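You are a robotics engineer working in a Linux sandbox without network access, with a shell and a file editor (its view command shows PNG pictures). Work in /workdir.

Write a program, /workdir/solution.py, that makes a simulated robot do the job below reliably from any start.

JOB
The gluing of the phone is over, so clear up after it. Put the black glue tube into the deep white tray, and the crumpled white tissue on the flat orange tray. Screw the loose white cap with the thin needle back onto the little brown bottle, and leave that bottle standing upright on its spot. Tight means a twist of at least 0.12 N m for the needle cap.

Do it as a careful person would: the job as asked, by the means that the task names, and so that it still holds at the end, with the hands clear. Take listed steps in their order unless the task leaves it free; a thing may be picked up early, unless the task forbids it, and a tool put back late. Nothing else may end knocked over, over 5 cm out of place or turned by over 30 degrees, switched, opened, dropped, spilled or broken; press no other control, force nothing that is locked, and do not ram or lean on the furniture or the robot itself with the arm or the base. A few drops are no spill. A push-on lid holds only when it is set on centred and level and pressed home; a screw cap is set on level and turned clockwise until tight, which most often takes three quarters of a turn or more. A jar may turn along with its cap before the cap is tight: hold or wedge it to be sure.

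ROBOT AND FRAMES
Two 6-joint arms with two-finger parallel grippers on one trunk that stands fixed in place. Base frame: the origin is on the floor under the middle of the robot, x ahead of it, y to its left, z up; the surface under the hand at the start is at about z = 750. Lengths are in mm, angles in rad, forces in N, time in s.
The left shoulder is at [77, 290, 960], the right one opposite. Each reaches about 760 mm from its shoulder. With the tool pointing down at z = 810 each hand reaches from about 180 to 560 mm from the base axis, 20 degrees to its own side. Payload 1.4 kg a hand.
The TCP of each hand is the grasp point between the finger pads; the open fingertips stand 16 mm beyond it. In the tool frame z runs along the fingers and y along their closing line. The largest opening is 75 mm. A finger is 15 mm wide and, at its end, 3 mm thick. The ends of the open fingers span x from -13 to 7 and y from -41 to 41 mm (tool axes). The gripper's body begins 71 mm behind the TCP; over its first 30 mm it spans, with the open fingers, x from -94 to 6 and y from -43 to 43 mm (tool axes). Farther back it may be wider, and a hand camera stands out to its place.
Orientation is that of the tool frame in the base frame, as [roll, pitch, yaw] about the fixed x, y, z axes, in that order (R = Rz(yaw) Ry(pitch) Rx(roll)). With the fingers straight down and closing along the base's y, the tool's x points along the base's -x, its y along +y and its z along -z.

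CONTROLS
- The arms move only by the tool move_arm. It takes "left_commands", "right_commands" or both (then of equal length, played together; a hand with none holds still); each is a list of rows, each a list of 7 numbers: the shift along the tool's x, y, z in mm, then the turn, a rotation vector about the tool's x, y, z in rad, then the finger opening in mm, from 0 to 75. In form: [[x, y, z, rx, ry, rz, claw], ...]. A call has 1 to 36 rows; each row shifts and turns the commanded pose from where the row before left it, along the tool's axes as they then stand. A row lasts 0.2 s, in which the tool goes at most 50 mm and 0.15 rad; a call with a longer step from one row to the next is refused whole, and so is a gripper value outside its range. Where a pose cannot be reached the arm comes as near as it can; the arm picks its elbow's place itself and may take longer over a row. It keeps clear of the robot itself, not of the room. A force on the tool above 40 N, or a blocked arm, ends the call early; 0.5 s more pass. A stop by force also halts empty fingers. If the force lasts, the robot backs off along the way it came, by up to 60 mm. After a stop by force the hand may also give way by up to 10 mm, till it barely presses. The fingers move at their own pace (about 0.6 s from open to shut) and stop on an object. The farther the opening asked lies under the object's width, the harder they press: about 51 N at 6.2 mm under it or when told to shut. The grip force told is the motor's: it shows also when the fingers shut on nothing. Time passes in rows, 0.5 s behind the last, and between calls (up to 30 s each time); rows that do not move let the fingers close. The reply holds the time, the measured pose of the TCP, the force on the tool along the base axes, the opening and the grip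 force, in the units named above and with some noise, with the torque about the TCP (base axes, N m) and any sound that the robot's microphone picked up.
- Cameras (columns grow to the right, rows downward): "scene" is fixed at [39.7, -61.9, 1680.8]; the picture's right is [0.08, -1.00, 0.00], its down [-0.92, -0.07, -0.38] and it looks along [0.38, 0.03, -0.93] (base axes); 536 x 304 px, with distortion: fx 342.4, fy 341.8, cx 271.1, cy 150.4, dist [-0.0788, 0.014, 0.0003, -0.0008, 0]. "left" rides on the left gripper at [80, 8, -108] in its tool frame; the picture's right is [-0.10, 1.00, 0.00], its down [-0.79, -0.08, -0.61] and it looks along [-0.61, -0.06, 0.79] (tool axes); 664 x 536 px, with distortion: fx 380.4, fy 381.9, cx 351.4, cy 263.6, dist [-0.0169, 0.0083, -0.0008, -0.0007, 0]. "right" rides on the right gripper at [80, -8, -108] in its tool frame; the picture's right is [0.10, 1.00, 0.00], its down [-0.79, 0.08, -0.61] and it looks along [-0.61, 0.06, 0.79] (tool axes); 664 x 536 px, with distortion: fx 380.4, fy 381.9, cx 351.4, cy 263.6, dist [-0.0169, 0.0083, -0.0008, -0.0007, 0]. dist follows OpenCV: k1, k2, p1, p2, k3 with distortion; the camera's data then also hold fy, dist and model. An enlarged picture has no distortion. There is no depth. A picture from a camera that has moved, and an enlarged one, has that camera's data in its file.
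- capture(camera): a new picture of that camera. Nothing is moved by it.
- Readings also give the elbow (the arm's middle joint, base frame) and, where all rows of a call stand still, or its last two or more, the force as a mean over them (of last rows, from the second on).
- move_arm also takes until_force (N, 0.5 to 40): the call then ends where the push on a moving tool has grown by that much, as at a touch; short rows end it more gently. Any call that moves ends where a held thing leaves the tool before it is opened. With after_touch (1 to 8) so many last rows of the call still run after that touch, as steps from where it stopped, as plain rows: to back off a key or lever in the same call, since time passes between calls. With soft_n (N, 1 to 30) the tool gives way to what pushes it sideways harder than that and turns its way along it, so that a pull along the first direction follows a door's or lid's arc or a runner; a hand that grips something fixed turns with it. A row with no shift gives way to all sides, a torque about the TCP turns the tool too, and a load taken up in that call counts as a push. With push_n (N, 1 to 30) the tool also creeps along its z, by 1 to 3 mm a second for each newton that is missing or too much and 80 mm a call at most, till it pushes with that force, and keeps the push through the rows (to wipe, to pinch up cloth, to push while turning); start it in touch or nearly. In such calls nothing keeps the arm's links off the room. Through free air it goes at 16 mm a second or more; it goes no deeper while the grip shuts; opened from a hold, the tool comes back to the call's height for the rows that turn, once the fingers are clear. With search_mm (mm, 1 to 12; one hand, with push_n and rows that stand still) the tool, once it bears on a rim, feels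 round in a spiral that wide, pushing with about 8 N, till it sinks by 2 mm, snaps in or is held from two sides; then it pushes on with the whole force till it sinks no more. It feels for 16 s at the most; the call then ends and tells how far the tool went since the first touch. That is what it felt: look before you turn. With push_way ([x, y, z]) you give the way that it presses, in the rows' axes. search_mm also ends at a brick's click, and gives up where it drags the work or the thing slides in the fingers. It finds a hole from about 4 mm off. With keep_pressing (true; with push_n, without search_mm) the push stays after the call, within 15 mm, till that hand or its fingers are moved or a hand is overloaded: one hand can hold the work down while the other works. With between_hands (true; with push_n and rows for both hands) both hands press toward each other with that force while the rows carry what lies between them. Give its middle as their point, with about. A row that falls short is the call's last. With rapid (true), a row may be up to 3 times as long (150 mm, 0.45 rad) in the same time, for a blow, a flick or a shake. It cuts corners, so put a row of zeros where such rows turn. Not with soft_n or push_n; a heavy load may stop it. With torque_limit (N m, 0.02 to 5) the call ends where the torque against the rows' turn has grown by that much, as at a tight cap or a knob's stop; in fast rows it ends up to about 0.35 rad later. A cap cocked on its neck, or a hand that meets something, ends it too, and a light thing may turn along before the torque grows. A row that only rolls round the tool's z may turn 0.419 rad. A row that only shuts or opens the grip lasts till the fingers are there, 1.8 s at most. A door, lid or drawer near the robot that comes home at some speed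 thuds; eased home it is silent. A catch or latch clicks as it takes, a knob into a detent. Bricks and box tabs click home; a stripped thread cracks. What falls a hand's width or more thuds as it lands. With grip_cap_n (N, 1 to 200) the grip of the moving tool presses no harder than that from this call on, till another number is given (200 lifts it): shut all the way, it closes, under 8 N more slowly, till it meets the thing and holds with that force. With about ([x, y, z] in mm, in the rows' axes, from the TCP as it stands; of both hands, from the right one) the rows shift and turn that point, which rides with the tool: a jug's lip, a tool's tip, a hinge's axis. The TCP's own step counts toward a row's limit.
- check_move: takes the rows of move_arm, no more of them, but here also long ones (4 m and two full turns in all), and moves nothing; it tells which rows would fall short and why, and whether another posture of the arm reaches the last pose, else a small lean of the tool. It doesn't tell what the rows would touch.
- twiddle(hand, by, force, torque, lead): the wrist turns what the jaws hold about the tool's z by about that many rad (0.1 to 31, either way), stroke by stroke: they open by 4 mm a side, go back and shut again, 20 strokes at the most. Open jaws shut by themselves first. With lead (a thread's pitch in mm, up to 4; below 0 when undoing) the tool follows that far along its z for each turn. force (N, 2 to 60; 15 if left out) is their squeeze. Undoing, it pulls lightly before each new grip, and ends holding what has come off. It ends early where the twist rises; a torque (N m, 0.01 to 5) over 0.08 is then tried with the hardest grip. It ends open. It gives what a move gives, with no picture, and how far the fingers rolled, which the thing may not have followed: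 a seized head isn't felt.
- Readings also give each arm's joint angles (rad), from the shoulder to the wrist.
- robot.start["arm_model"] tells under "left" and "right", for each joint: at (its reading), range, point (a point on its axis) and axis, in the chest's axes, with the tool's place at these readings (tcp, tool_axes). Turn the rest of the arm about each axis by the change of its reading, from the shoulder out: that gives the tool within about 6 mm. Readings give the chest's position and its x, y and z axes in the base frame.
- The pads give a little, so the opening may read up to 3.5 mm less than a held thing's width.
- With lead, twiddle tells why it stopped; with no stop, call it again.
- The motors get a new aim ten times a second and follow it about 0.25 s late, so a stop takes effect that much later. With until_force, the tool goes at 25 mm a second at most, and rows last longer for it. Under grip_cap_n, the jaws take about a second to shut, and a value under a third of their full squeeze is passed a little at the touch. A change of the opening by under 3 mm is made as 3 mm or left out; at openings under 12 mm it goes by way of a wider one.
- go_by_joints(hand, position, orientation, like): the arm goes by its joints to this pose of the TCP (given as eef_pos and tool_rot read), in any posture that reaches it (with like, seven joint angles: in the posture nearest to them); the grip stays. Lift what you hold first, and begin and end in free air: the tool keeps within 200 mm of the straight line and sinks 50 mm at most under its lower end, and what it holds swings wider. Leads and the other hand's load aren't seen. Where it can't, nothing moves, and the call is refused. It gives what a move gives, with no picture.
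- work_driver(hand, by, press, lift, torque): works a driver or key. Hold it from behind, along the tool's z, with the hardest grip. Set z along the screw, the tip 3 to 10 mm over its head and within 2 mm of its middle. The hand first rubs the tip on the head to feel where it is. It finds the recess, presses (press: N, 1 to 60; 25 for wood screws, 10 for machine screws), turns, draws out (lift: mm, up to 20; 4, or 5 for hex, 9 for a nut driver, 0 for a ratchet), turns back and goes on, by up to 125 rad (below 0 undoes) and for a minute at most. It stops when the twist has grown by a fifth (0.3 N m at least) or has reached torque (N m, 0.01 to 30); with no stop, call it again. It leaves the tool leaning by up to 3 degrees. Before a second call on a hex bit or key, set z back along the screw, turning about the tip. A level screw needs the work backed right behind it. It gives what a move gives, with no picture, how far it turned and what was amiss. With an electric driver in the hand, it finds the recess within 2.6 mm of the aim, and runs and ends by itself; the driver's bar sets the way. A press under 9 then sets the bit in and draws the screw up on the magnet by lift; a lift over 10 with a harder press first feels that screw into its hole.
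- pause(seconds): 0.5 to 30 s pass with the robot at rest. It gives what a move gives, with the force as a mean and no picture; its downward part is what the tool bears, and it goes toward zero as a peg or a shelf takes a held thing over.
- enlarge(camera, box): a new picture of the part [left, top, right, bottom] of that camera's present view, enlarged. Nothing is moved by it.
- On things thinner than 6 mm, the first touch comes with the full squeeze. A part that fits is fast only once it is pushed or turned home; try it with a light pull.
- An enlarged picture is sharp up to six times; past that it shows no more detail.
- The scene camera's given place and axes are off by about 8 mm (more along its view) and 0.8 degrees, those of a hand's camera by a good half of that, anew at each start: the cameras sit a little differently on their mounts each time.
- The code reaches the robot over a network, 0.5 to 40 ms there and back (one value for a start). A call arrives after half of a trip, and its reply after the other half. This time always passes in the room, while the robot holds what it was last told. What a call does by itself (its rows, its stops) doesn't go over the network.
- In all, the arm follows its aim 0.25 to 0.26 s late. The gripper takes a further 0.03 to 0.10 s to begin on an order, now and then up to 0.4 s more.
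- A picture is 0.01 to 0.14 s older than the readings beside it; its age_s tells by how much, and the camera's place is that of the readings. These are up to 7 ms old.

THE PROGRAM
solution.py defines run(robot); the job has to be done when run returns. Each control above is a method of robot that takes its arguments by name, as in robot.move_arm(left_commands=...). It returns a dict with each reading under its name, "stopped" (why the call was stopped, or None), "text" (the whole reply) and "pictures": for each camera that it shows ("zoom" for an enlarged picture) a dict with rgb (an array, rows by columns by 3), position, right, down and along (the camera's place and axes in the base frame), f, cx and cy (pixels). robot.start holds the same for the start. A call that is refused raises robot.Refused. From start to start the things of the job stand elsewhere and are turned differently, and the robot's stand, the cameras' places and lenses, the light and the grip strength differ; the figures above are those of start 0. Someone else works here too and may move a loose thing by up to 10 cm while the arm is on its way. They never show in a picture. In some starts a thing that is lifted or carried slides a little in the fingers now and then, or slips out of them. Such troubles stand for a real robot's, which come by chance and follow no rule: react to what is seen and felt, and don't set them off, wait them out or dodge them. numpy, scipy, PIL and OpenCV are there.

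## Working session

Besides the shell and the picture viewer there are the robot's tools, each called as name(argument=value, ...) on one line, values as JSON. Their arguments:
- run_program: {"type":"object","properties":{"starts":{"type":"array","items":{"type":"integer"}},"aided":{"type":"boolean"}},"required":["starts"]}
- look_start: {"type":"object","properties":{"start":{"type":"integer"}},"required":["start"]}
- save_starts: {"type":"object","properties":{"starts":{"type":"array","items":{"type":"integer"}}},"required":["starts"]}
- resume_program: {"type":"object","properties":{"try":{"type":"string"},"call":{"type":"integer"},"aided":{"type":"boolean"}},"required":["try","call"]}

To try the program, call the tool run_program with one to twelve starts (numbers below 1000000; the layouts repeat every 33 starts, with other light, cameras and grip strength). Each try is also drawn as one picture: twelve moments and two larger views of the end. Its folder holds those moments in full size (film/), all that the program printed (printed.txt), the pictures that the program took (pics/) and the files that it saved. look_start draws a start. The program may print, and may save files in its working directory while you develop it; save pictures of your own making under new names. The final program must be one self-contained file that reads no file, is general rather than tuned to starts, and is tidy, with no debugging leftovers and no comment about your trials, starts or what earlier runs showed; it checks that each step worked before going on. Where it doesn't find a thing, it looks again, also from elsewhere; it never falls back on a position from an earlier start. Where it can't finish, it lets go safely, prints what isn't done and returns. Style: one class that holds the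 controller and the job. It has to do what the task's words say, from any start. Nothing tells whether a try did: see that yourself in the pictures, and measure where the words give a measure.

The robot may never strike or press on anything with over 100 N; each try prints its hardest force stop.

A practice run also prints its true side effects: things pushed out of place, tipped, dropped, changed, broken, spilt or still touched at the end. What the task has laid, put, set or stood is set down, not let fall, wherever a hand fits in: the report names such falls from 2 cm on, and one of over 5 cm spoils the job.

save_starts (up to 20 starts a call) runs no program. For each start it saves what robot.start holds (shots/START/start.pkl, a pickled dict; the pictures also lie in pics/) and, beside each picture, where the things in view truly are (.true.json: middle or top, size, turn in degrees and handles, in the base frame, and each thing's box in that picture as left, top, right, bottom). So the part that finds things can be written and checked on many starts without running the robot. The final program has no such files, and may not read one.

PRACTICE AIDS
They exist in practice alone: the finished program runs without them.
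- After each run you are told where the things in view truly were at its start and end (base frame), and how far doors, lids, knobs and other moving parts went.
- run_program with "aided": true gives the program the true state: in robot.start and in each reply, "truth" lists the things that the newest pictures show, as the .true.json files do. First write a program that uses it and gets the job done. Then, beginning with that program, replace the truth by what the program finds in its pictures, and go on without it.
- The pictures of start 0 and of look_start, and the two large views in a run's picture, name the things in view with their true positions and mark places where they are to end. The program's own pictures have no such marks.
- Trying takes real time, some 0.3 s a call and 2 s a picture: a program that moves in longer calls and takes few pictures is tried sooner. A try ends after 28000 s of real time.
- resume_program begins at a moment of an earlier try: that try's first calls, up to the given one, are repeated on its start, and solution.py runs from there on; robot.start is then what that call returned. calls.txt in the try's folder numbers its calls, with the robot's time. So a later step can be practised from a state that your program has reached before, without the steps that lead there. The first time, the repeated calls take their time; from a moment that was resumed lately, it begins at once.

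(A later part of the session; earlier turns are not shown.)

```bash
cd /workdir && sed -n 620,1010p solution.py
```

```text
            hull = cv2.convexHull(pixels, returnPoints=False)[:, 0]
            sides = list(zip(hull, np.roll(hull, -1)))
            for ring, whole in creases:
                index = 48 * ring + np.arange(48)
                sides += list(zip(index[facing | whole], np.roll(index, -1)[facing | whole]))
            ahead = 0.0
            for a, b in sides:
                along = pixels[b] - pixels[a]
                length = max(float(np.linalg.norm(along)), 1e-6)
                for share in np.arange(ahead, length, step) / length:
                    pixel = (pixels[a] + share * along).tolist()
                    if all(cv2.pointPolygonTest(other, pixel, True) < -step / 2 for other in nearer):
                        points.append(rings[a] + share * (rings[b] - rings[a]))
                        normals.append([along[1] / length, -along[0] / length])
                ahead = (ahead - length) % step
            nearer.append(pixels[hull])
        return np.array(points).reshape(-1, 3), np.array(normals).reshape(-1, 2)

    @staticmethod
    def tones(view, blur=1.0):
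        """The picture in logarithms, where contrasts do not depend on the light."""
        return cv2.GaussianBlur(np.log(view.rgb.astype(np.float32) + 20), (0, 0), blur)

    @staticmethod
    def sample(image, pixels):
        return cv2.remap(image, np.asarray(pixels, np.float32), None, cv2.INTER_LINEAR, borderMode=cv2.BORDER_REPLICATE)

    def edges(self, tones, pixels, normals, reach):
        """The nearest clear edge along each normal, and its contrast."""
        steps = np.arange(-reach - 1, reach + 1.01, 0.5)
        across, along = pixels[:, None] + steps[:, None] * normals[:, None], normals[:, None, ::-1] * [1, -1]
        profile = sum(self.sample(tones, across + k * along) for k in (-2, 0, 2)) / 3
        contrast, steps = np.linalg.norm(profile[:, 4:] - profile[:, :-4], axis=2), steps[2:-2]
        liking = np.minimum(contrast, 0.12 + 0.1 * contrast) * np.exp(-(steps / reach) ** 2)
        peak = (contrast[:, 1:-1] >= contrast[:, :-2]) & (contrast[:, 1:-1] >= contrast[:, 2:])
        best, rows = (liking[:, 1:-1] * peak).argmax(1) + 1, np.arange(len(pixels))
        before, top, after = (contrast[rows, best + k] for k in (-1, 0, 1))
        fine = np.clip(0.25 * (before - after) / np.minimum(before - 2 * top + after, -1e-9), -0.25, 0.25)
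        return pixels + normals * (steps[best] + fine)[:, None], top * peak[rows, best - 1]

    def fit(self, view, shape, pose, spread, hidden=None, reaches=(10, 8, 6, 4, 3, 3)):
        """Fits a round thing's place and lean to the picture's edges. spread: how far each may be off, in its frame.

        Returns the pose and the share of the outline that lies on edges.
        """
        tones, size = self.tones(view), np.array(view.rgb.shape[1::-1])
        change, spread, share = np.zeros(5), np.array(spread, float), 0.0

        def moved(change):
            return pose @ self.frame(change[:3], [*change[3:], 0])

        for reach in reaches:
            points, normals = self.outline(view, shape, moved(change))
            pixels = self.project(view, self.carry(moved(change), points))
            shown = ((pixels > 3) & (pixels < size - 4)).all(1)
            if hidden is not None:
                shown[shown] = ~hidden[pixels[shown, 1].astype(int), pixels[shown, 0].astype(int)]
            if shown.sum() < 25:
                return moved(change), 0.0
            points, normals = points[shown], normals[shown]
            found, contrast = self.edges(tones, pixels[shown], normals, reach)

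            def gaps(change):
                return ((self.project(view, self.carry(moved(change), points)) - found) * normals).sum(1)

            for _ in range(3):
                gap = gaps(change)
                weight = np.minimum(contrast / 0.05, 1) / np.hypot(1, gap / (reach / 4)) / max(1.5, reach / 2)
                slope = np.stack([(gaps(change + nudge) - gap) / 1e-3 * weight for nudge in np.diag(spread) * 1e-3], 1)
                pull = slope.T @ (gap * weight) + change / spread
                change = change - spread * np.linalg.solve(slope.T @ slope + np.eye(5), pull)
            share = float(np.mean((np.abs(gaps(change)) < 1.2) & (contrast > 0.02)))
        return moved(change), share

    def best_fit(self, view, shape, poses, spread, hidden):
        """The best fit from any of these poses. A poor one may have stopped halfway, so it is taken further."""
        fits = sorted((self.fit(view, shape, pose, spread, hidden) for pose in poses), key=lambda fit: -fit[1])
        if fits[0][1] < 0.7:
            fits.append(self.fit(view, shape, fits[0][0], spread, hidden))
        return max(fits, key=lambda fit: fit[1])

    @staticmethod
    def slide(terms, reach):
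        """Slides sets of pixels over their feature maps together: the weighted sum of their means for each shift."""
        sides = 2 * np.broadcast_to(reach, 2) + 1
        total = np.zeros(sides[::-1], np.float32)
        for weight, image, pixels in terms:
            image = image * np.float32(weight / len(pixels))
            for corner in np.round(pixels).astype(int) - reach:
                (x0, y0), (x1, y1) = np.maximum(-corner, 0), np.clip(image.shape[::-1] - corner, 0, sides)
                if x0 < x1 and y0 < y1:
                    total[y0:y1, x0:x1] += image[corner[1] + y0:corner[1] + y1, corner[0] + x0:corner[0] + x1]
        return total

    @staticmethod
    def scale(view, point):
        """Pixels to the millimetre at this point."""
        return view.lens[0, 0] / ((point - view.pose[:3, 3]) @ view.pose[:3, 2])

    @staticmethod
    def shrunk(view, factor):
        small = Bag(**vars(view))
        small.rgb = cv2.resize(view.rgb, None, fx=factor, fy=factor, interpolation=cv2.INTER_AREA)
        small.lens = np.array([[factor, 0, factor / 2 - 0.5], [0, factor, factor / 2 - 0.5], [0, 0, 1]]) @ view.lens
        return small

    def edge_terms(self, view, shape, pose, maps):
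        """An outline's pixels, sorted to the maps of edges that run their way."""
        points, normals = self.outline(view, shape, pose, 2.5)
        pixels = self.project(view, self.carry(pose, points))
        bins = np.round(np.arctan2(normals[:, 1], normals[:, 0]) / np.pi * len(maps)).astype(int) % len(maps)
        return [(np.mean(bins == k), image, pixels[bins == k]) for k, image in enumerate(maps) if (bins == k).any()]

    def edge_maps(self, view, full):
        """For six directions, how clear an edge lies across it, from 0 to 1 at this contrast a pixel."""
        tones = self.tones(view, 0.8)
        right, down = cv2.Sobel(tones, -1, 1, 0) / 8, cv2.Sobel(tones, -1, 0, 1) / 8
        slopes = [np.linalg.norm(right * np.cos(angle) + down * np.sin(angle), axis=2)
                  for angle in np.arange(6, dtype=np.float32) * np.pi / 6]
        clear = [np.clip((slopes[k] - slopes[k - 3]) / full, -0.5, 1).astype(np.float32) for k in range(6)]
        return [cv2.GaussianBlur(cv2.dilate(image, np.ones((2, 2))), (0, 0), 0.8) for image in clear]

    def cap_maps(self, view, scale):
        """Where the picture is like the needle (thin and dark) and like the strap (thin and bluer than around)."""
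        tones = self.tones(view, 0.6)
        grey = tones.mean(2)
        blue = cv2.GaussianBlur(tones[..., 2] + tones[..., 1] - 2 * tones[..., 0], (0, 0), max(0.5 * scale, 0.8))

        def disc(width):
            return cv2.getStructuringElement(cv2.MORPH_ELLIPSE, (2 * int(width * scale / 2) + 3,) * 2)

        needle = np.clip(cv2.morphologyEx(grey, cv2.MORPH_BLACKHAT, disc(2.0)) / 0.4, 0, 1)
        strap = np.clip(cv2.morphologyEx(blue, cv2.MORPH_TOPHAT, disc(6.0)) / 0.2, 0, 1)
        return cv2.dilate(needle, np.ones((2, 2))), cv2.GaussianBlur(cv2.dilate(strap, disc(2.0)), (0, 0), scale)

    @staticmethod
    def leaning(heading):
        """The turn of a loose cap that leans along this heading."""
        return Rotation.from_euler("ZY", [heading, CAP_LEAN]).as_matrix()

    def resting_cap(self, place, heading):
        return self.frame([place[0], place[1], self.bench + CAP_RISE], self.leaning(heading))

    def slid(self, view, pose, terms, reach):
        """The pose, moved at its height to where its pixels suit their maps best, and how well they do."""
        total, moved = self.slide(terms, reach), pose.copy()
        shift = np.array(np.unravel_index(total.argmax(), total.shape))[::-1] - reach
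        moved[:3, 3] = self.on_level(view, self.project(view, pose[:3, 3]) + shift, pose[2, 3])
        return moved, float(total.max())

    def find_cap(self, view, guesses, reach, spread=(4, 4, 4, 0.12, 0.08), hidden=None):
        """The cap in an enlarged picture, turned like one of the guessed poses and within reach mm of it."""
        small = self.shrunk(view, min(1.0, 3.0 / self.scale(view, guesses[0][:3, 3])))
        scale = self.scale(small, guesses[0][:3, 3])
        edges, (needle, strap) = self.edge_maps(small, 0.04), self.cap_maps(small, scale)
        marks = ((1, needle, np.outer(np.linspace(18, 28, 8), UP)), (-0.3, needle, np.outer([30.5, 32], UP)),
                 (1, strap, TETHER))
        best = (-1.0, None)
        for pose in guesses:
            for span in (reach, min(reach, 4)):
                terms = [(weight, image, self.project(small, self.carry(pose, points)))
                         for weight, image, points in marks] + self.edge_terms(small, CAP, pose, edges)
                pose, score = self.slid(small, pose, terms, int(span * scale))
            best = max(best, (score, pose), key=lambda found: found[0])
        return *self.best_fit(view, CAP, [best[1]], spread, hidden), best[0]

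    def find_bottle(self, view, guess, reach, hidden, lean=0.03):
        """The upright bottle in an enlarged picture, within reach mm of the guess."""
        small = self.shrunk(view, min(1.0, 2.0 / self.scale(view, guess)))
        scale, pose, tones = self.scale(small, guess), self.frame(guess), self.tones(small)
        edges = self.edge_maps(small, 0.06)
        brown = tones[..., 0] - tones[..., 2]
        brown = np.clip((brown - np.median(brown)) / 0.15, 0, 1)
        for span in (reach, 4):
            body = self.project(small, self.carry(pose, list(product((-8, 8), (-8, 8), (5, 15, 25, 35)))))
            terms = self.edge_terms(small, BOTTLE, pose, edges) + [(1, brown, body)]
            pose, score = self.slid(small, pose, terms, int(span * scale))
        return *self.best_fit(view, BOTTLE, [pose, self.frame(guess)], [4, 4, 4, lean, lean], hidden), score

    def covered(self, view, solids=()):
        """The part of a picture that the gripper and these other solids may cover."""
        mask, half = np.zeros(view.rgb.shape[:2], np.uint8), view.opening / 2
        parts = [[(x, side * (half + y), z) for z, back, wide in ((16.5, -4, 4), (-45, -85, 26), (-66, -95, 26))
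                  for x in (back, 7.5) for y in (-0.5, wide)] for side in (-1, 1)]
        parts.append(list(product((-94, 6), (-48, 48), (-59, -100))))
        for solid in [self.carry(view.tool, part) for part in parts] + list(solids):
            cv2.fillConvexPoly(mask, cv2.convexHull(np.clip(self.project(view, solid), -9e3, 9e3).astype(np.int32)), 1)
        return mask > 0

    # ---------------------------------------------------------------- finding things from above

    def shows(self, view, grid):
        """Which points of this grid are near enough in the picture, and not behind the robot or the hand's load."""
        free = ~self.covered(view, self.solids(view.load.name, view.tool @ view.load.pose) if view.load else ())
        pixels = self.project(view, grid).astype(np.float32)
        seen = cv2.remap(free.astype(np.uint8), pixels, None, cv2.INTER_NEAREST) > 0
        eye = view.pose[:3, 3]
        for level in (PLATE.low, PLATE.high):
            seen &= eye[0] + (grid[..., 0] - eye[0]) * max(eye[2] - level, 0) / (eye[2] - grid[..., 2]) > PLATE.front
        return seen & (np.linalg.norm(grid - eye, axis=2) < 620)

    @staticmethod
    def against_bench(tones):
        """These partly masked tones less the commonest light one, which is the bench's."""
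        seen = tones.data[~np.ma.getmaskarray(tones)[..., 0]]
        greys = seen.mean(1)
        counts, levels = np.histogram(greys, np.percentile(greys, 98) + np.arange(-0.8, 0.3, 0.02))
        off = np.abs(greys - levels[ndimage.gaussian_filter1d(counts * 1.0, 4).argmax()])
        return tones - np.median(seen[off < off.min() + 0.1], 0)

    def top_view(self, views, height, middle, half, step=2.0):
        """The pictures laid onto a level this high above the bench, as tones against the bench's own."""
        corner = np.array(middle[:2], float) - half
        xs, ys = (np.arange(0, 2 * half[k], step) + corner[k] for k in (0, 1))
        grid = np.stack([*np.meshgrid(xs, ys), np.full((len(ys), len(xs)), self.bench + height)], -1)
        layers, lines = [], []
        for view in views:
            seen = self.shows(view, grid)
            if seen.sum() > 200:
                tones = self.sample(self.tones(view, 0.6), self.project(view, grid))
                layers.append(self.against_bench(np.ma.array(tones, mask=np.dstack([~seen] * 3))))
                down, right = np.gradient(tones.mean(2), step)
                lines.append(np.ma.array((right + 1j * down) ** 2 / (right ** 2 + down ** 2 + FAINT ** 2), mask=~seen))
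        if not layers:
            raise Setback("the place is in no picture")
        layers = np.ma.array(layers)
        for usual in (np.ma.mean,) * 5 + (np.ma.median,):
            few = layers[:, ::4, ::4]
            layers -= np.ma.median((few - usual(few, 0)).reshape(len(few), -1, 3), 1).filled(0)[:, None, None]
        tones = self.against_bench(np.ma.median(layers, 0))
        return Bag(tones=tones.filled(0).astype(np.float32), lines=np.ma.array(lines).mean(0).filled(0),
                   seen=~np.ma.getmaskarray(tones)[..., 0], corner=corner, step=step)

    @staticmethod
    def features(top):
        """What each place of a top view looks like, from -1 (not at all) to 1, and 0 where it is not seen."""
        def blur(image, width):
            return cv2.GaussianBlur(image, (0, 0), width / top.step)

        def ramp(image, low, high):
            return blur((2 * np.clip((image - low) / (high - low), 0, 1) - 1) * inner, 1.5)

        inner = cv2.erode(top.seen.astype(np.float32), np.ones((int(12 / top.step) | 1,) * 2))
        grey, (red, green, blue) = top.tones.mean(2), top.tones.transpose(2, 0, 1)
        bluish, reddish = blur(blue - red, 1.5), blur(red - green, 1.5)
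        rough = blur(np.abs(blur(grey, 1.0) - blur(grey, 3.0)), 2.0)
        tinted = np.maximum(np.abs(bluish), np.abs(reddish))
        disc = cv2.getStructuringElement(cv2.MORPH_ELLIPSE, (int(10 / top.step) | 1,) * 2)
        ridge = cv2.morphologyEx(grey, cv2.MORPH_TOPHAT, disc)
        dark = ramp(-cv2.morphologyEx(grey, cv2.MORPH_OPEN, np.ones((int(4 / top.step) | 1,) * 2)), 0.35, 0.8)
        orange = ramp(red - green, 0.25, 0.5)
        return {"ridge": ramp(cv2.dilate(ridge, np.ones((2, 2))), 0.02, 0.06),
                "orange": orange, "dark": np.minimum(dark, -orange), "inked": np.maximum(dark, orange),
                "white": ramp(0.06 - np.abs(bluish - 0.085) - 0.25 * np.maximum(-blur(grey, 3.0) - 0.5, 0), 0.0, 0.04),
                "brown": ramp(0.19 - np.abs(bluish + 0.25) - 2 * np.abs(reddish + 0.4 * bluish), 0.0, 0.08),
                "plain": ramp(-tinted - 0.2 * np.maximum(-grey - 0.6, 0), -0.22, -0.12),
                "rough": ramp(rough, 0.004, 0.016),
                "bare": ramp(-np.maximum(rough / 0.012, tinted / 0.08), -1.3, -0.7), "seen": inner,
                "across": blur(top.lines.real * inner, 1.5) + 1j * blur(top.lines.imag * inner, 1.5)}

    def spot(self, name, views, last=None, count=1):
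        """Where the pictures are most like a thing, anywhere or round its last pose, as (score, pose), best first."""
        kind, step = KINDS[name], 2.0 if last is None else 1.5
        middle, reach = AREA if last is None else (last[:2, 3], np.array([120, 120]))
        half, found = reach + kind.size[0] / 2 + 20, []
        features = {level: self.features(self.top_view(views, level, middle, half, step))
                    for level in {mark[1] for mark in kind.marks}}
        centre, span = np.round(half / step), (reach / step).astype(int)
        before = 0.0 if last is None else self.bearing(last[:3, 0])

        def scores(angle, pixel, span):
            turn = np.array([[np.cos(angle), np.sin(angle)], [-np.sin(angle), np.cos(angle)]]) / step
            total = 0
            for feature, level, weight, points in kind.marks:
                image, pixels = features[level][feature], pixel + points @ turn
                if feature == "across":
                    image = (image * np.exp(-2j * angle)).real.astype(np.float32)
                seen = 1 if last is None else 0.1 + 0.9 * self.slide([(1, features[level]["seen"], pixels)], span)
                total = total + self.slide([(weight, image, pixels)], span) / seen
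            return total

        notch = 0.05 if name == WHITE_TRAY else 0.18
        turns = self.wrap(np.arange(0, kind.symmetry, notch), kind.symmetry)
        total = np.array([scores(before + turn, centre, span) for turn in turns])
        if last is not None:
            away = np.linalg.norm(np.indices(total.shape[1:]) - span[0], axis=0) * step
            total -= 0.1 * np.minimum(away / 60, 1) + 0.1 * np.minimum(np.abs(turns), 1)[:, None, None]
        for _ in range(count):
            k, y, x = np.unravel_index(total.argmax(), total.shape)
            total[:, max(y - 12, 0):y + 13, max(x - 12, 0):x + 13] = -9
            pixel, angle = centre + [x, y] - span, before + turns[k]
            fine = np.array([scores(angle + notch / 6 * k, pixel, 4) for k in range(-4, 5)])
            k, y, x = np.array(ndimage.center_of_mass(np.maximum(fine - fine.max() + 0.015, 0))) - 4
            place = middle - half + (pixel + [x, y]) * step
            found.append((float(fine.max()), self.frame([*place, self.bench], UP * (angle + notch / 6 * k))))
        return found

    def spot_cap(self, views, last=None):
        """The loose cap, told from other small things by its needle and strap in the two nearest pictures."""
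        best = (0.0, None)
        for _, place in self.spot(NEEDLE_CAP, views, last, 8):
            shown = []
            for view in sorted(views, key=lambda view: np.linalg.norm(view.pose[:3, 3] - place[:3, 3])):
                x, y = self.project(view, place[:3, 3]).astype(int)
                free, (rows, columns) = self.arms[view.hand].free, view.rgb.shape[:2]
                if 20 < x < columns - 20 and 20 < y <= rows - 30 and free[y - 15:y + 30, x - 15:x + 15].all():
                    shown.append(view)
            guesses = [self.resting_cap(place[:3, 3], heading) for heading in np.arange(24) * np.pi / 12]
            fits = [self.find_cap(view, guesses, 8) for view in shown[:2]]
            if fits:
                pose, score = fits[0][0], np.mean([fit[2] for fit in fits])
                if score > best[0]:
                    best = score, self.resting_cap(pose[:3, 3], self.bearing(pose[:3, 2]))
        return best

    def find(self, name, views, last=None):
        score, pose = self.spot_cap(views, last) if name == NEEDLE_CAP else self.spot(name, views, last)[0]
        return pose if score > KINDS[name].least else None

    def take_stock(self, views):
        """Finds the things of the job in the pictures of a survey, and marks all else on the bench as clutter."""
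        found = {name: self.find(name, views) for name in NAMES}
        self.things, self.lost = {name: pose for name, pose in found.items() if pose is not None}, False
        top = self.top_view(views, 12, AREA[0], AREA[1] + 150)
        features = self.features(top)
        taken = ((features["bare"] <= 0) | (features["inked"] > 0)).astype(np.uint8)
        places = np.dstack([*np.indices(taken.shape)[::-1] * top.step, taken * 0]) + [*top.corner, self.bench]
        for name, pose in self.things.items():
            taken[self.outside(name, pose, places) < 18] = 0
        for operation, size in (cv2.MORPH_OPEN, 4), (cv2.MORPH_CLOSE, 9), (cv2.MORPH_OPEN, 10), (cv2.MORPH_DILATE, 5):
            taken = cv2.morphologyEx(taken, operation, np.ones((size, size)))
        free = ndimage.label(taken == 0)[0]
        self.clutter = Bag(taken=1.0 * (free != np.bincount(free[free > 0]).argmax()), corner=top.corner, step=top.step)

    def where(self, name):
        if name not in self.things:
            raise Lost(f"the {name} is not to be seen")
        return self.things[name]

    def look_round(self, hand, place):
        """Pictures of a place and all round it from well above, with the fingers pointing at it."""
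        heading, views = self.bearing(place - self.arms[hand].points[0]), []
        for ahead, aside in ((20, 70), (20, -70), (-90, -70), (-90, 70)):
            target = self.carry(self.frame([*place[:2], self.bench], UP * heading), [ahead, aside, 0])
            target[0] = max(target[0], 250)
            poses = [self.tool(target, heading, pitch) @ self.frame([0, 0, -(TALLEST + 35) / np.cos(pitch)])
                     for pitch in np.radians(np.arange(0, 51, 10))]
            steepest = next((pose for pose in poses if self.reaches(hand, pose)), poses[-1])
            self.travel(hand, self.above(hand, steepest, 0))
            views.append(self.look(hand))
        return views

    def strayed(self, name, pose, last):
        corners = np.array([[1, 1, 0], [1, -1, 0], [-1, 1, 0], [-1, -1, 0]]) * KINDS[name].size / 2
        return np.linalg.norm(self.carry(pose, corners) - self.carry(last, corners), axis=1).max() > 25

    def see(self, hand, name):
        """Finds a thing anew round its last place, with a wider look if it is hidden or seems to have left it."""
        last, view, (_, level, _, points) = self.where(name), self.look(hand), KINDS[name].marks[0]
        marks = self.carry(last, np.insert(points, 2, level, axis=1))
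        pose = self.find(name, [view], last) if self.shows(view, marks[None]).mean() > 0.3 else None
        if pose is None or self.strayed(name, pose, last):
            pose = self.find(name, self.look_round(hand, last[:3, 3]), last)
        if pose is None:
            raise Lost(f"the {name} is no longer where it was")
        self.things[name] = pose

    # ---------------------------------------------------------------- keeping clear

    def outside(self, name, pose, points):
        """How far these points lie outside a thing's footprint."""
        return (np.abs(self.carry(np.linalg.inv(pose), points)[..., :2]) - np.array(KINDS[name].size[:2]) / 2).max(-1)

    def solids(self, name, pose):
        """Points all over a thing at this pose, in convex groups."""
        def rings(*profile):
            return np.concatenate([np.c_[radius * loop(2, 2, 12), np.full(12, z)] for radius, z in profile])

        length, width, height = KINDS[name].size
        if name in GRIPS:
            parts = [list(product(np.linspace(-length / 2, length / 2, 7), (-width / 2, width / 2), (0, height)))]
        else:
            parts = [rings((9.9, -0.3), (9.9, 11), (1, 29)),
                     np.concatenate([TETHER + [0, y, z] for y in (-2, 2) for z in (-1, 1)])]
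        if name == BROWN_BOTTLE:
            parts.append(rings((16, -SEATED), (16, -10), (7, 0)))
        return [self.carry(pose, part) for part in parts]

    def hull(self, pose, opening, load=None):
        """Points all over the hand and its load."""
        points = [(x, side * (opening / 2 + y), z) for z, back, thick in FINGER for side in (-1, 1)
```

```bash
cd /workdir && sed -n 1010,1360p solution.py
```

```text
        points = [(x, side * (opening / 2 + y), z) for z, back, thick in FINGER for side in (-1, 1)
                  for x, wide in ((7, 0.5), (back / 3, 1), (back, 0.5)) for y in (0, max(3, wide * thick))]
        points += product((6, -44, -94), (-60, -20, 20, 60), (-65,))
        points += product((30, 72, 104), (-25, 0, 25), (-104, -138))
        points += product((-10,), (-30, 30), (-170, -240))
        return np.concatenate([self.carry(pose, points), *(self.solids(load.name, pose @ load.pose) if load else ())])

    def lowest(self, pose, opening):
        """The height of the lowest point of the fingertips."""
        return self.hull(pose, opening)[:12, 2].min()

    def risk(self, points, skip=(), clutter=CLUTTER):
        """By how much, all told, these points come too near to what stands on the bench."""
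        heights = np.zeros(len(points))
        if self.clutter:
            cells = (points[:, 1::-1] - self.clutter.corner[::-1]) / self.clutter.step
            heights = clutter * ndimage.map_coordinates(self.clutter.taken, cells.T, order=0, mode="nearest")
        over = (points[:, 0] < PLATE.front + MARGIN) & (points[:, 2] > PLATE.low - MARGIN)
        heights = np.where(over, PLATE.high + MARGIN - self.bench, heights * (points[:, 0] > PLATE.front + 20))
        for name, pose in self.things.items():
            if name not in skip:
                outside = self.outside(name, pose, points)
                near = (outside < MARGIN) & ((outside > -MARGIN - 7) | (name != WHITE_TRAY))
                heights = np.maximum(heights, near * (KINDS[name].size[2] + MARGIN))
        return np.maximum(heights + self.bench - points[:, 2], 0).sum()

    def raised(self, hand, pose, height):
        """The pose lifted. As far as the arm needs, it is rolled back, drawn in toward the shoulder and swung out."""
        arm, pose = self.arms[hand], self.shifted(pose, height * UP)
        roll = self.solve(hand, pose)[0][5]
        excess = np.clip(roll - np.clip(roll, *(arm.limits[5] + [0.08, -0.08])), -0.3, 0.3)
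        inward = (arm.points[0] - pose[:3, 3]) * [1, 1, 0]
        inward /= np.linalg.norm(inward)
        farthest = np.clip(1.6 * (pose[2, 3] - self.bench), 35, 300)
        for swing, back in product((0, 0.12, 0.25), np.arange(0, farthest, 10)):
            lifted = self.frame(pose[:3, 3] + inward * back, np.cross(UP, inward) * swing)
            lifted = lifted @ self.frame(turn=pose[:3, :3]) @ self.frame(turn=UP * excess * arm.side)
            if self.reaches(hand, lifted):
                return lifted
        raise Setback(f"the {hand} arm does not reach {pose[:3, 3].round()}")

    def is_clear(self, hand, pose):
        arm = self.arms[hand]
        return not self.risk(self.hull(pose, arm.opening, arm.load), [arm.load and arm.load.name], TALLEST)

    def above(self, hand, pose, height):
        """The pose lifted by this much, or as much more as keeps the hand clear."""
        while height < TALLEST + 20 and not self.is_clear(hand, self.raised(hand, pose, height)):
            height += 15
        return self.raised(hand, pose, height)

    def travel(self, hand, goal, pace=1.0):
        """Up, across and down to a pose, no higher than needed."""
        here, start, end = self.true_tool(hand), self.joints(hand), self.solve_or_fail(hand, goal)
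        for level in min(max(here[2, 3], goal[2, 3]), self.bench + 2 * TALLEST) + np.arange(0, 210, 15):
            tops = [self.solve_or_fail(hand, self.raised(hand, pose, level - pose[2, 3]))
                    if level > pose[2, 3] + 5 else angles for pose, angles in ((here, start), (goal, end))]
            across = self.between(hand, *tops)
            passed = (self.true_tool(hand, angles) for angles in across[:-1])
            if level > self.bench + TALLEST + 60 or all(self.is_clear(hand, pose) for pose in passed):
                break
        postures = self.between(hand, start, tops[0]) + across + self.between(hand, tops[1], end)
        self.follow(hand, postures, pace=pace, rest=1)

    # ---------------------------------------------------------------- the tube and the tissue

    def stance(self, hand, name, places, hold, skip):
        """The best way to have the fingers round this thing at one of these (cost, pose), as (cost, tool, pose)."""
        grip, (pitch, short), options, shoulder = GRIPS[name], hold, [], self.arms[hand].points[0]
        for roll in np.radians([0, 8, -8, 15, -15]) if name == TUBE else [0]:
            held = self.tool([0, 0, 0], 0, pitch, roll)
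            held[:3, 3] = self.carry(held, [-2, 0, -8]) * [1, 1, 0] + [-short, 0, 2 - self.lowest(held, grip.wide)]
            for (cost, place), flip in product(places, (0, np.pi)):
                pose = place @ self.frame(turn=UP * flip) @ held
                if abs(self.wrap(self.heading(pose) - self.bearing(place[:3, 3] - shoulder))) < 2.1:
                    options.append((cost + 4 * abs(pitch) + short / 10 + 12 * abs(roll), pose, place))
        best = (40, None)
        for cost, pose, place in sorted(options, key=lambda option: option[0]):
            if cost < best[0] and self.reaches(hand, self.shifted(pose, 25 * UP), pose):
                points = np.concatenate([self.hull(pose, grip.wide), *self.solids(name, self.shifted(place, UP))])
                best = min(best, (cost + self.risk(points, skip) / 20, pose, place), key=lambda option: option[0])
        return best if best[0] < 40 else None

    def turned(self, name, pose):
        """The ways in which this thing may be taken to lie, as (cost, pose). The tissue is nearly round."""
        turns = np.radians(np.arange(-45, 46, 15)) if name == TISSUE else [0]
        return [(3 * np.sin(turn) ** 2, pose @ self.frame(turn=UP * turn)) for turn in turns]

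    def berths(self, name, tray):
        """Where this thing may be laid in its tray, as (cost, pose)."""
        if name == TISSUE:
            return [(cost + abs(x) / 8, pose) for x in (0, 14, -14)
                    for cost, pose in self.turned(name, self.where(tray) @ self.frame([x, 0, 0]))]
        places = []
        for x, y, turn in product((0, 12, -12, 22, -22), (0, 10, -10, 20, -20), (0, 8, -8, 16, -16, 24, -24)):
            pose = self.where(tray) @ self.frame([x, y, 3], UP * np.radians(turn))
            if self.outside(tray, self.where(tray), self.solids(name, pose)[0]).max() < -12:
                places.append((abs(x) / 15 + abs(y) / 10 + abs(turn) / 10, pose))
        return places

    def stale(self, name, hand, hold):
        """A cost on ways that have been tried before, so that a new try differs from the last."""
        return self.tried[name, hand] + 2 * self.tried[name, hand, hold]

    def berthing(self, hand, name, tray, hold):
        return self.stance(hand, name, self.berths(name, tray), hold, [name, tray if name == TISSUE else None])

    def route(self, name, tray, pose, hands=HANDS):
        """The best way for one hand to take this thing from this pose to its tray, as (cost, hand, hold, tool)."""
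        ways = []
        for hand, hold in product(hands, GRIPS[name].holds):
            if not ways or 8 * abs(hold[0]) + hold[1] / 5 < min(way[0] for way in ways):
                take = self.stance(hand, name, self.turned(name, pose), hold, [name])
                lay = take and self.berthing(hand, name, tray, hold)
                if lay:
                    ways.append((take[0] + lay[0] + self.stale(name, hand, hold), hand, hold, take[1]))
        return min(ways, key=lambda way: way[0], default=None)

    def first_leg(self, name):
        """The best way to take up a thing that no one hand can bring to its tray."""
        takes = [(self.stance(hand, name, self.turned(name, self.where(name)), hold, [name]), hand, hold)
                 for hand, hold in product(HANDS, GRIPS[name].holds)]
        ways = [(take[0] + self.stale(name, hand, hold), hand, hold, take[1]) for take, hand, hold in takes if take]
        if not ways:
            raise Lost(f"the {name} is out of reach")
        return min(ways, key=lambda way: way[0])

    def bare_places(self, hand, shoulder, half):
        """Poses that face away from this shoulder with so much bare bench round them, as (cost, pose), near to far."""
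        places, here = [], self.true_tool(hand)[:3, 3]
        patch = list(product(*(np.linspace(-reach, reach, reach // 8 + 1) for reach in half), (1,)))
        for x, y in product(range(260, 620, 30), range(-240, 241, 30)):
            place = np.array([x, y, self.bench])
            pose = self.frame(place, UP * self.bearing(place - shoulder))
            if not self.risk(self.carry(pose, patch), [self.arms[hand].load.name]):
                places.append((np.linalg.norm(place - here) / 100, pose))
        return sorted(places, key=lambda place: place[0])

    def relay(self, hand, name, tray, hold):
        """A bare place where this hand can lay the thing down for the other one to take it to its tray."""
        other, ways = HANDS[hand == "left"], []
        for place in self.bare_places(hand, self.arms[other].points[0], (90, 45)):
            lay = self.stance(hand, name, [place], hold, [name])
            onward = lay and self.route(name, tray, place[1], [other])
            if onward:
                ways.append((lay[0] + onward[0], *lay[1:]))
            if len(ways) == 4:
                break
        return min(ways, key=lambda way: way[0], default=None)

    def close_in(self, hand, name, pose, heights):
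        """Nears a pose at this thing and looks at it from each height. Returns the pose, corrected."""
        for height in heights:
            last = self.where(name)
            self.travel(hand, self.above(hand, pose, height))
            self.see(hand, name)
            if self.strayed(name, self.things[name], last):
                raise Setback(f"the {name} has been moved")
            pose = self.things[name] @ np.linalg.inv(last) @ pose
        return pose

    def holds(self, hand):
        """Whether the fingers press on something. The tissue is too soft to be felt, so only a look can miss it."""
        load = self.arms[hand].load
        pressing = self.state[hand + "_gripper_force"] > 1.2 and self.state[hand + "_opening"] > 8
        return pressing or (load is not None and load.name == TISSUE)

    def pick(self, name, tray):
        grip = GRIPS[name]
        _, hand, hold, pose = self.route(name, tray, self.where(name)) or self.first_leg(name)
        self.tried.update([(name, hand), (name, hand, hold)])
        self.make_way(hand)
        self.arms[hand].opening = grip.wide
        pose = self.close_in(hand, name, pose, (115, 40 + 50 * abs(hold[0])))
        sight = pose[:3, 3] - (self.true_tool(hand) @ self.arms[hand].mount)[:3, 3]
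        self.travel(hand, self.shifted(pose, 28 * UP), pace=0.5)
        self.settle(hand, self.shifted(pose, 28 * UP), 1.5)
        self.line(hand, self.shifted(pose, 7 * UP), pace=0.25, rest=1)
        self.touch(hand)
        # The touch tells the true level, and so how far along the line of sight the thing lies.
        shift = sight * (self.true_tool(hand)[2, 3] + 2 - pose[2, 3]) / sight[2]
        pose, lying = self.shifted(pose, shift), self.shifted(self.things[name], shift)
        self.line(hand, pose, pace=0.2, rest=1)
        self.grip(hand, grip.shut, grip_cap_n=grip.squeeze)
        if not self.holds(hand):
            raise Setback(f"the fingers missed the {name}")
        self.arms[hand].load = Bag(name=name, pose=np.linalg.inv(pose) @ lying, hold=hold, home=pose)
        self.line(hand, self.raised(hand, pose, 25), pace=0.3, rest=1)
        return hand

    def lay(self, hand, pose):
        """Sets the load down from above this pose and lets go."""
        arm = self.arms[hand]
        name, grip = arm.load.name, GRIPS.get(arm.load.name, Bag(loose=CAP_WIDE, above=0))
        self.travel(hand, self.raised(hand, pose, 42))
        self.line(hand, self.shifted(pose, 22 * UP), pace=0.4)
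        self.line(hand, self.shifted(pose, 10 * UP), pace=0.25, rest=1)
        self.touch(hand)
        if grip.above:
            self.line(hand, self.shifted(self.true_tool(hand), grip.above * UP), pace=0.2, rest=1)
        lying, arm.load = self.true_tool(hand) @ arm.load.pose, None
        self.fallen.discard(name)
        heading = self.bearing(lying[:3, 0])
        self.things[name], self.strap = self.frame([*lying[:2, 3], self.bench], UP * heading), heading + np.pi
        if name == NEEDLE_CAP:
            self.things[name] = self.resting_cap(lying[:3, 3], heading)
        for opening in np.linspace(self.state[hand + "_opening"], grip.loose, 4)[1:]:
            self.grip(hand, opening)
        self.withdraw(hand)

    def withdraw(self, hand, height=100):
        here = self.true_tool(hand)
        self.line(hand, self.raised(hand, here, 30), pace=0.3)
        self.line(hand, self.raised(hand, here, height), pace=0.7, rest=1)

    def put(self, hand, name, tray):
        load = self.arms[hand].load
        if not self.holds(hand):
            raise Setback(f"the {name} has slipped out")
        way = self.berthing(hand, name, tray, load.hold)
        if way:
            height = max(45, self.bench + 165 - (way[1] @ self.arms[hand].mount)[2, 3])
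            pose = self.close_in(hand, tray, way[1], [height])
        else:
            way = self.relay(hand, name, tray, load.hold)
            pose = way[1] if way else load.home
        self.lay(hand, pose)

    def lies_in(self, name, tray):
        """Whether the thing, by its last sighting, lies wholly inside the white tray or mainly on the orange one."""
        points = self.solids(name, self.where(name))[0] if name == TUBE else self.where(name)[:3, 3]
        return self.outside(tray, self.where(tray), points).max() < (-2 if name == TUBE else -20)

    def bring(self, name, tray):
        """One try at bringing a thing to its tray. Tells whether it is there."""
        if not self.holder() and name not in self.fallen and self.lies_in(name, tray):
            return True
        hand = self.holder() or self.pick(name, tray)
        self.put(hand, name, tray)
        self.see(hand, name)
        if self.outside(tray, self.things[tray], self.things[name][:3, 3]) < 30:
            self.see(hand, tray)
        return self.lies_in(name, tray)

    def holder(self):
        return next((hand for hand in HANDS if self.arms[hand].load), None)

    # ---------------------------------------------------------------- the cap

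    def arc(self, hand, held, point):
        """The longest run of reachable tool poses that turn the held cap clockwise, upright at this point."""
        poses = [self.frame(point, -UP * turn) @ np.linalg.inv(held) for turn in np.arange(36) * np.pi / 18]
        runs = [[]]
        for pose, reached in zip(poses * 2, [self.reaches(hand, pose) for pose in poses] * 2):
            if reached:
                runs[-1].append(pose)
            else:
                runs.append([])
        return max(runs, key=len)

    def pinch(self, cap, heading, pitch, depth):
        """The tool pose that has the cap's skirt between the fingertips, which reach this far below its foot."""
        pose = self.tool([0, 0, 0], heading, pitch)
        lowest = self.lowest(pose, CAP_WIDE)
        pose[:3, 3] = self.carry(cap, [0, 0, 5]) - self.carry(pose, [1.5, 0, 11])
        pose[2, 3] = cap[2, 3] - depth - lowest
        return pose

    def see_loose_cap(self, hand, level=None):
        """Finds the cap anew from near by, at this level if that is known."""
        last = self.where(NEEDLE_CAP)
        view, heading = self.zoom(hand, self.carry(last, [-6, 0, 8]), 80), self.bearing(last[:3, 2])
        guesses = [self.frame(last[:3, 3], self.leaning(heading + turn)) for turn in np.radians([0, 10, -10])]
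        pose, share, score = self.find_cap(view, guesses, 15, hidden=self.covered(view))
        if share < 0.55 or score < KINDS[NEEDLE_CAP].least:
            self.see(hand, NEEDLE_CAP)
            raise Setback("the cap has been moved")
        place = self.on_level(view, self.project(view, pose[:3, 3]), level or pose[2, 3])
        self.things[NEEDLE_CAP] = self.frame(place, self.leaning(self.bearing(pose[:3, 2])))

    def cap_ways(self, cap, most):
        """The ways to take a cap at this pose with at most this tilt in the fingers, as (cost, hand, flip, pitch)."""
        neck, ways = self.where(BROWN_BOTTLE)[:3, 3] + 49 * UP, []
        for hand in HANDS:
            options = []
            for flip, pitch in product((0, np.pi), np.radians(np.arange(-13, 40, 5))):
                pose = self.pinch(cap, self.bearing(cap[:3, 2]) + flip, pitch, -1.2)
                tilt = np.arccos(-pose[:3, 2] @ cap[:3, 2])
                if tilt < most and self.reaches(hand, pose, self.shifted(pose, 25 * UP)):
                    risk = self.risk(self.hull(pose, CAP_WIDE + 6), [NEEDLE_CAP])
                    cost = 6 * tilt + risk / 10 + self.stale(NEEDLE_CAP, hand, pitch)
                    options.append((cost, flip, pitch, tilt, np.linalg.inv(pose) @ cap))
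            upright = len(self.arc(hand, np.linalg.inv(self.pinch(np.eye(4), 0, 0, 0)), neck)) if options else 0
            for cost, flip, pitch, tilt, held in sorted(options, key=lambda option: option[0])[:4]:
                run = len(self.arc(hand, held, neck))
                direct = min(run, upright) > 3 and tilt < ASLANT - 0.1
                ways.append((cost - (run / 12 + upright / 4) * direct, hand, flip, pitch))
        return ways

    def cap_berth(self, hand):
        """A tool pose that lays the held cap on a bare place from which it can be taken nearly upright."""
        load = self.arms[hand].load
        heading = self.bearing((self.true_tool(hand) @ load.pose)[:3, 0])
        places = self.bare_places(hand, np.zeros(3), (64, 64))
        for turn, (_, place) in product((0, 0.5, -0.5, 1, -1, 1.6, -1.6, 2.3, -2.3), places):
            cap = self.resting_cap(place[:3, 3], heading + turn)
            pose = cap @ np.linalg.inv(load.pose)
            if (self.reaches(hand, pose, self.shifted(pose, 25 * UP))
                    and not self.risk(self.hull(pose, CAP_WIDE), [NEEDLE_CAP])
                    and any(cost < -2 for cost, *_ in self.cap_ways(cap, 0.2))):
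                return pose
        return load.home

    def take_cap(self):
        ways = self.cap_ways(self.where(NEEDLE_CAP), 0.9)
        if not ways:
            raise Lost("the cap is out of reach")
        _, hand, flip, pitch = min(ways)

        def aim():
            return self.pinch(self.things[NEEDLE_CAP], self.bearing(self.things[NEEDLE_CAP][:3, 2]) + flip, pitch, -1.2)

        self.tried.update([(NEEDLE_CAP, hand), (NEEDLE_CAP, hand, pitch)])
        self.make_way(hand)
        self.arms[hand].opening = CAP_WIDE
        self.travel(hand, self.raised(hand, aim(), 90))
        for height, pace in ((45, 0.4), (18, 0.4), (2, 0.2)):
            self.see_loose_cap(hand)
            self.line(hand, self.raised(hand, aim(), height), pace=pace, rest=1)
        self.touch(hand)
        level = self.lowest(self.true_tool(hand), CAP_WIDE) + CAP_RISE
        self.line(hand, self.shifted(self.true_tool(hand), 4 * UP), pace=0.15, rest=1)
        self.see_loose_cap(hand, level)
        self.shut_on_cap(hand, aim())
        self.arms[hand].load = Bag(name=NEEDLE_CAP, pose=np.linalg.inv(aim()) @ self.things[NEEDLE_CAP], home=aim())
        self.line(hand, self.raised(hand, aim(), 25), pace=0.3, rest=1)
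        return hand

    def shut_on_cap(self, hand, pose):
        self.settle(hand, pose, 0.6)
        if np.linalg.norm(self.offset(hand, pose)) > 3:
            raise Setback("the fingers do not get round the cap")
        self.grip(hand, 25)
        self.grip(hand, 0, grip_cap_n=200)
        if not 14 < self.state[hand + "_opening"] < 21:
            raise Setback("the fingers missed the cap")

    def see_held_cap(self, hand, view, tilts):
        """Where the cap sits in the fingers, in which it may have slid or tipped."""
        load = self.arms[hand].load
        guesses = [view.tool @ self.frame([0, 0, 11], [0, tilt, 0]) @ self.frame([0, 0, -11]) @ load.pose
```

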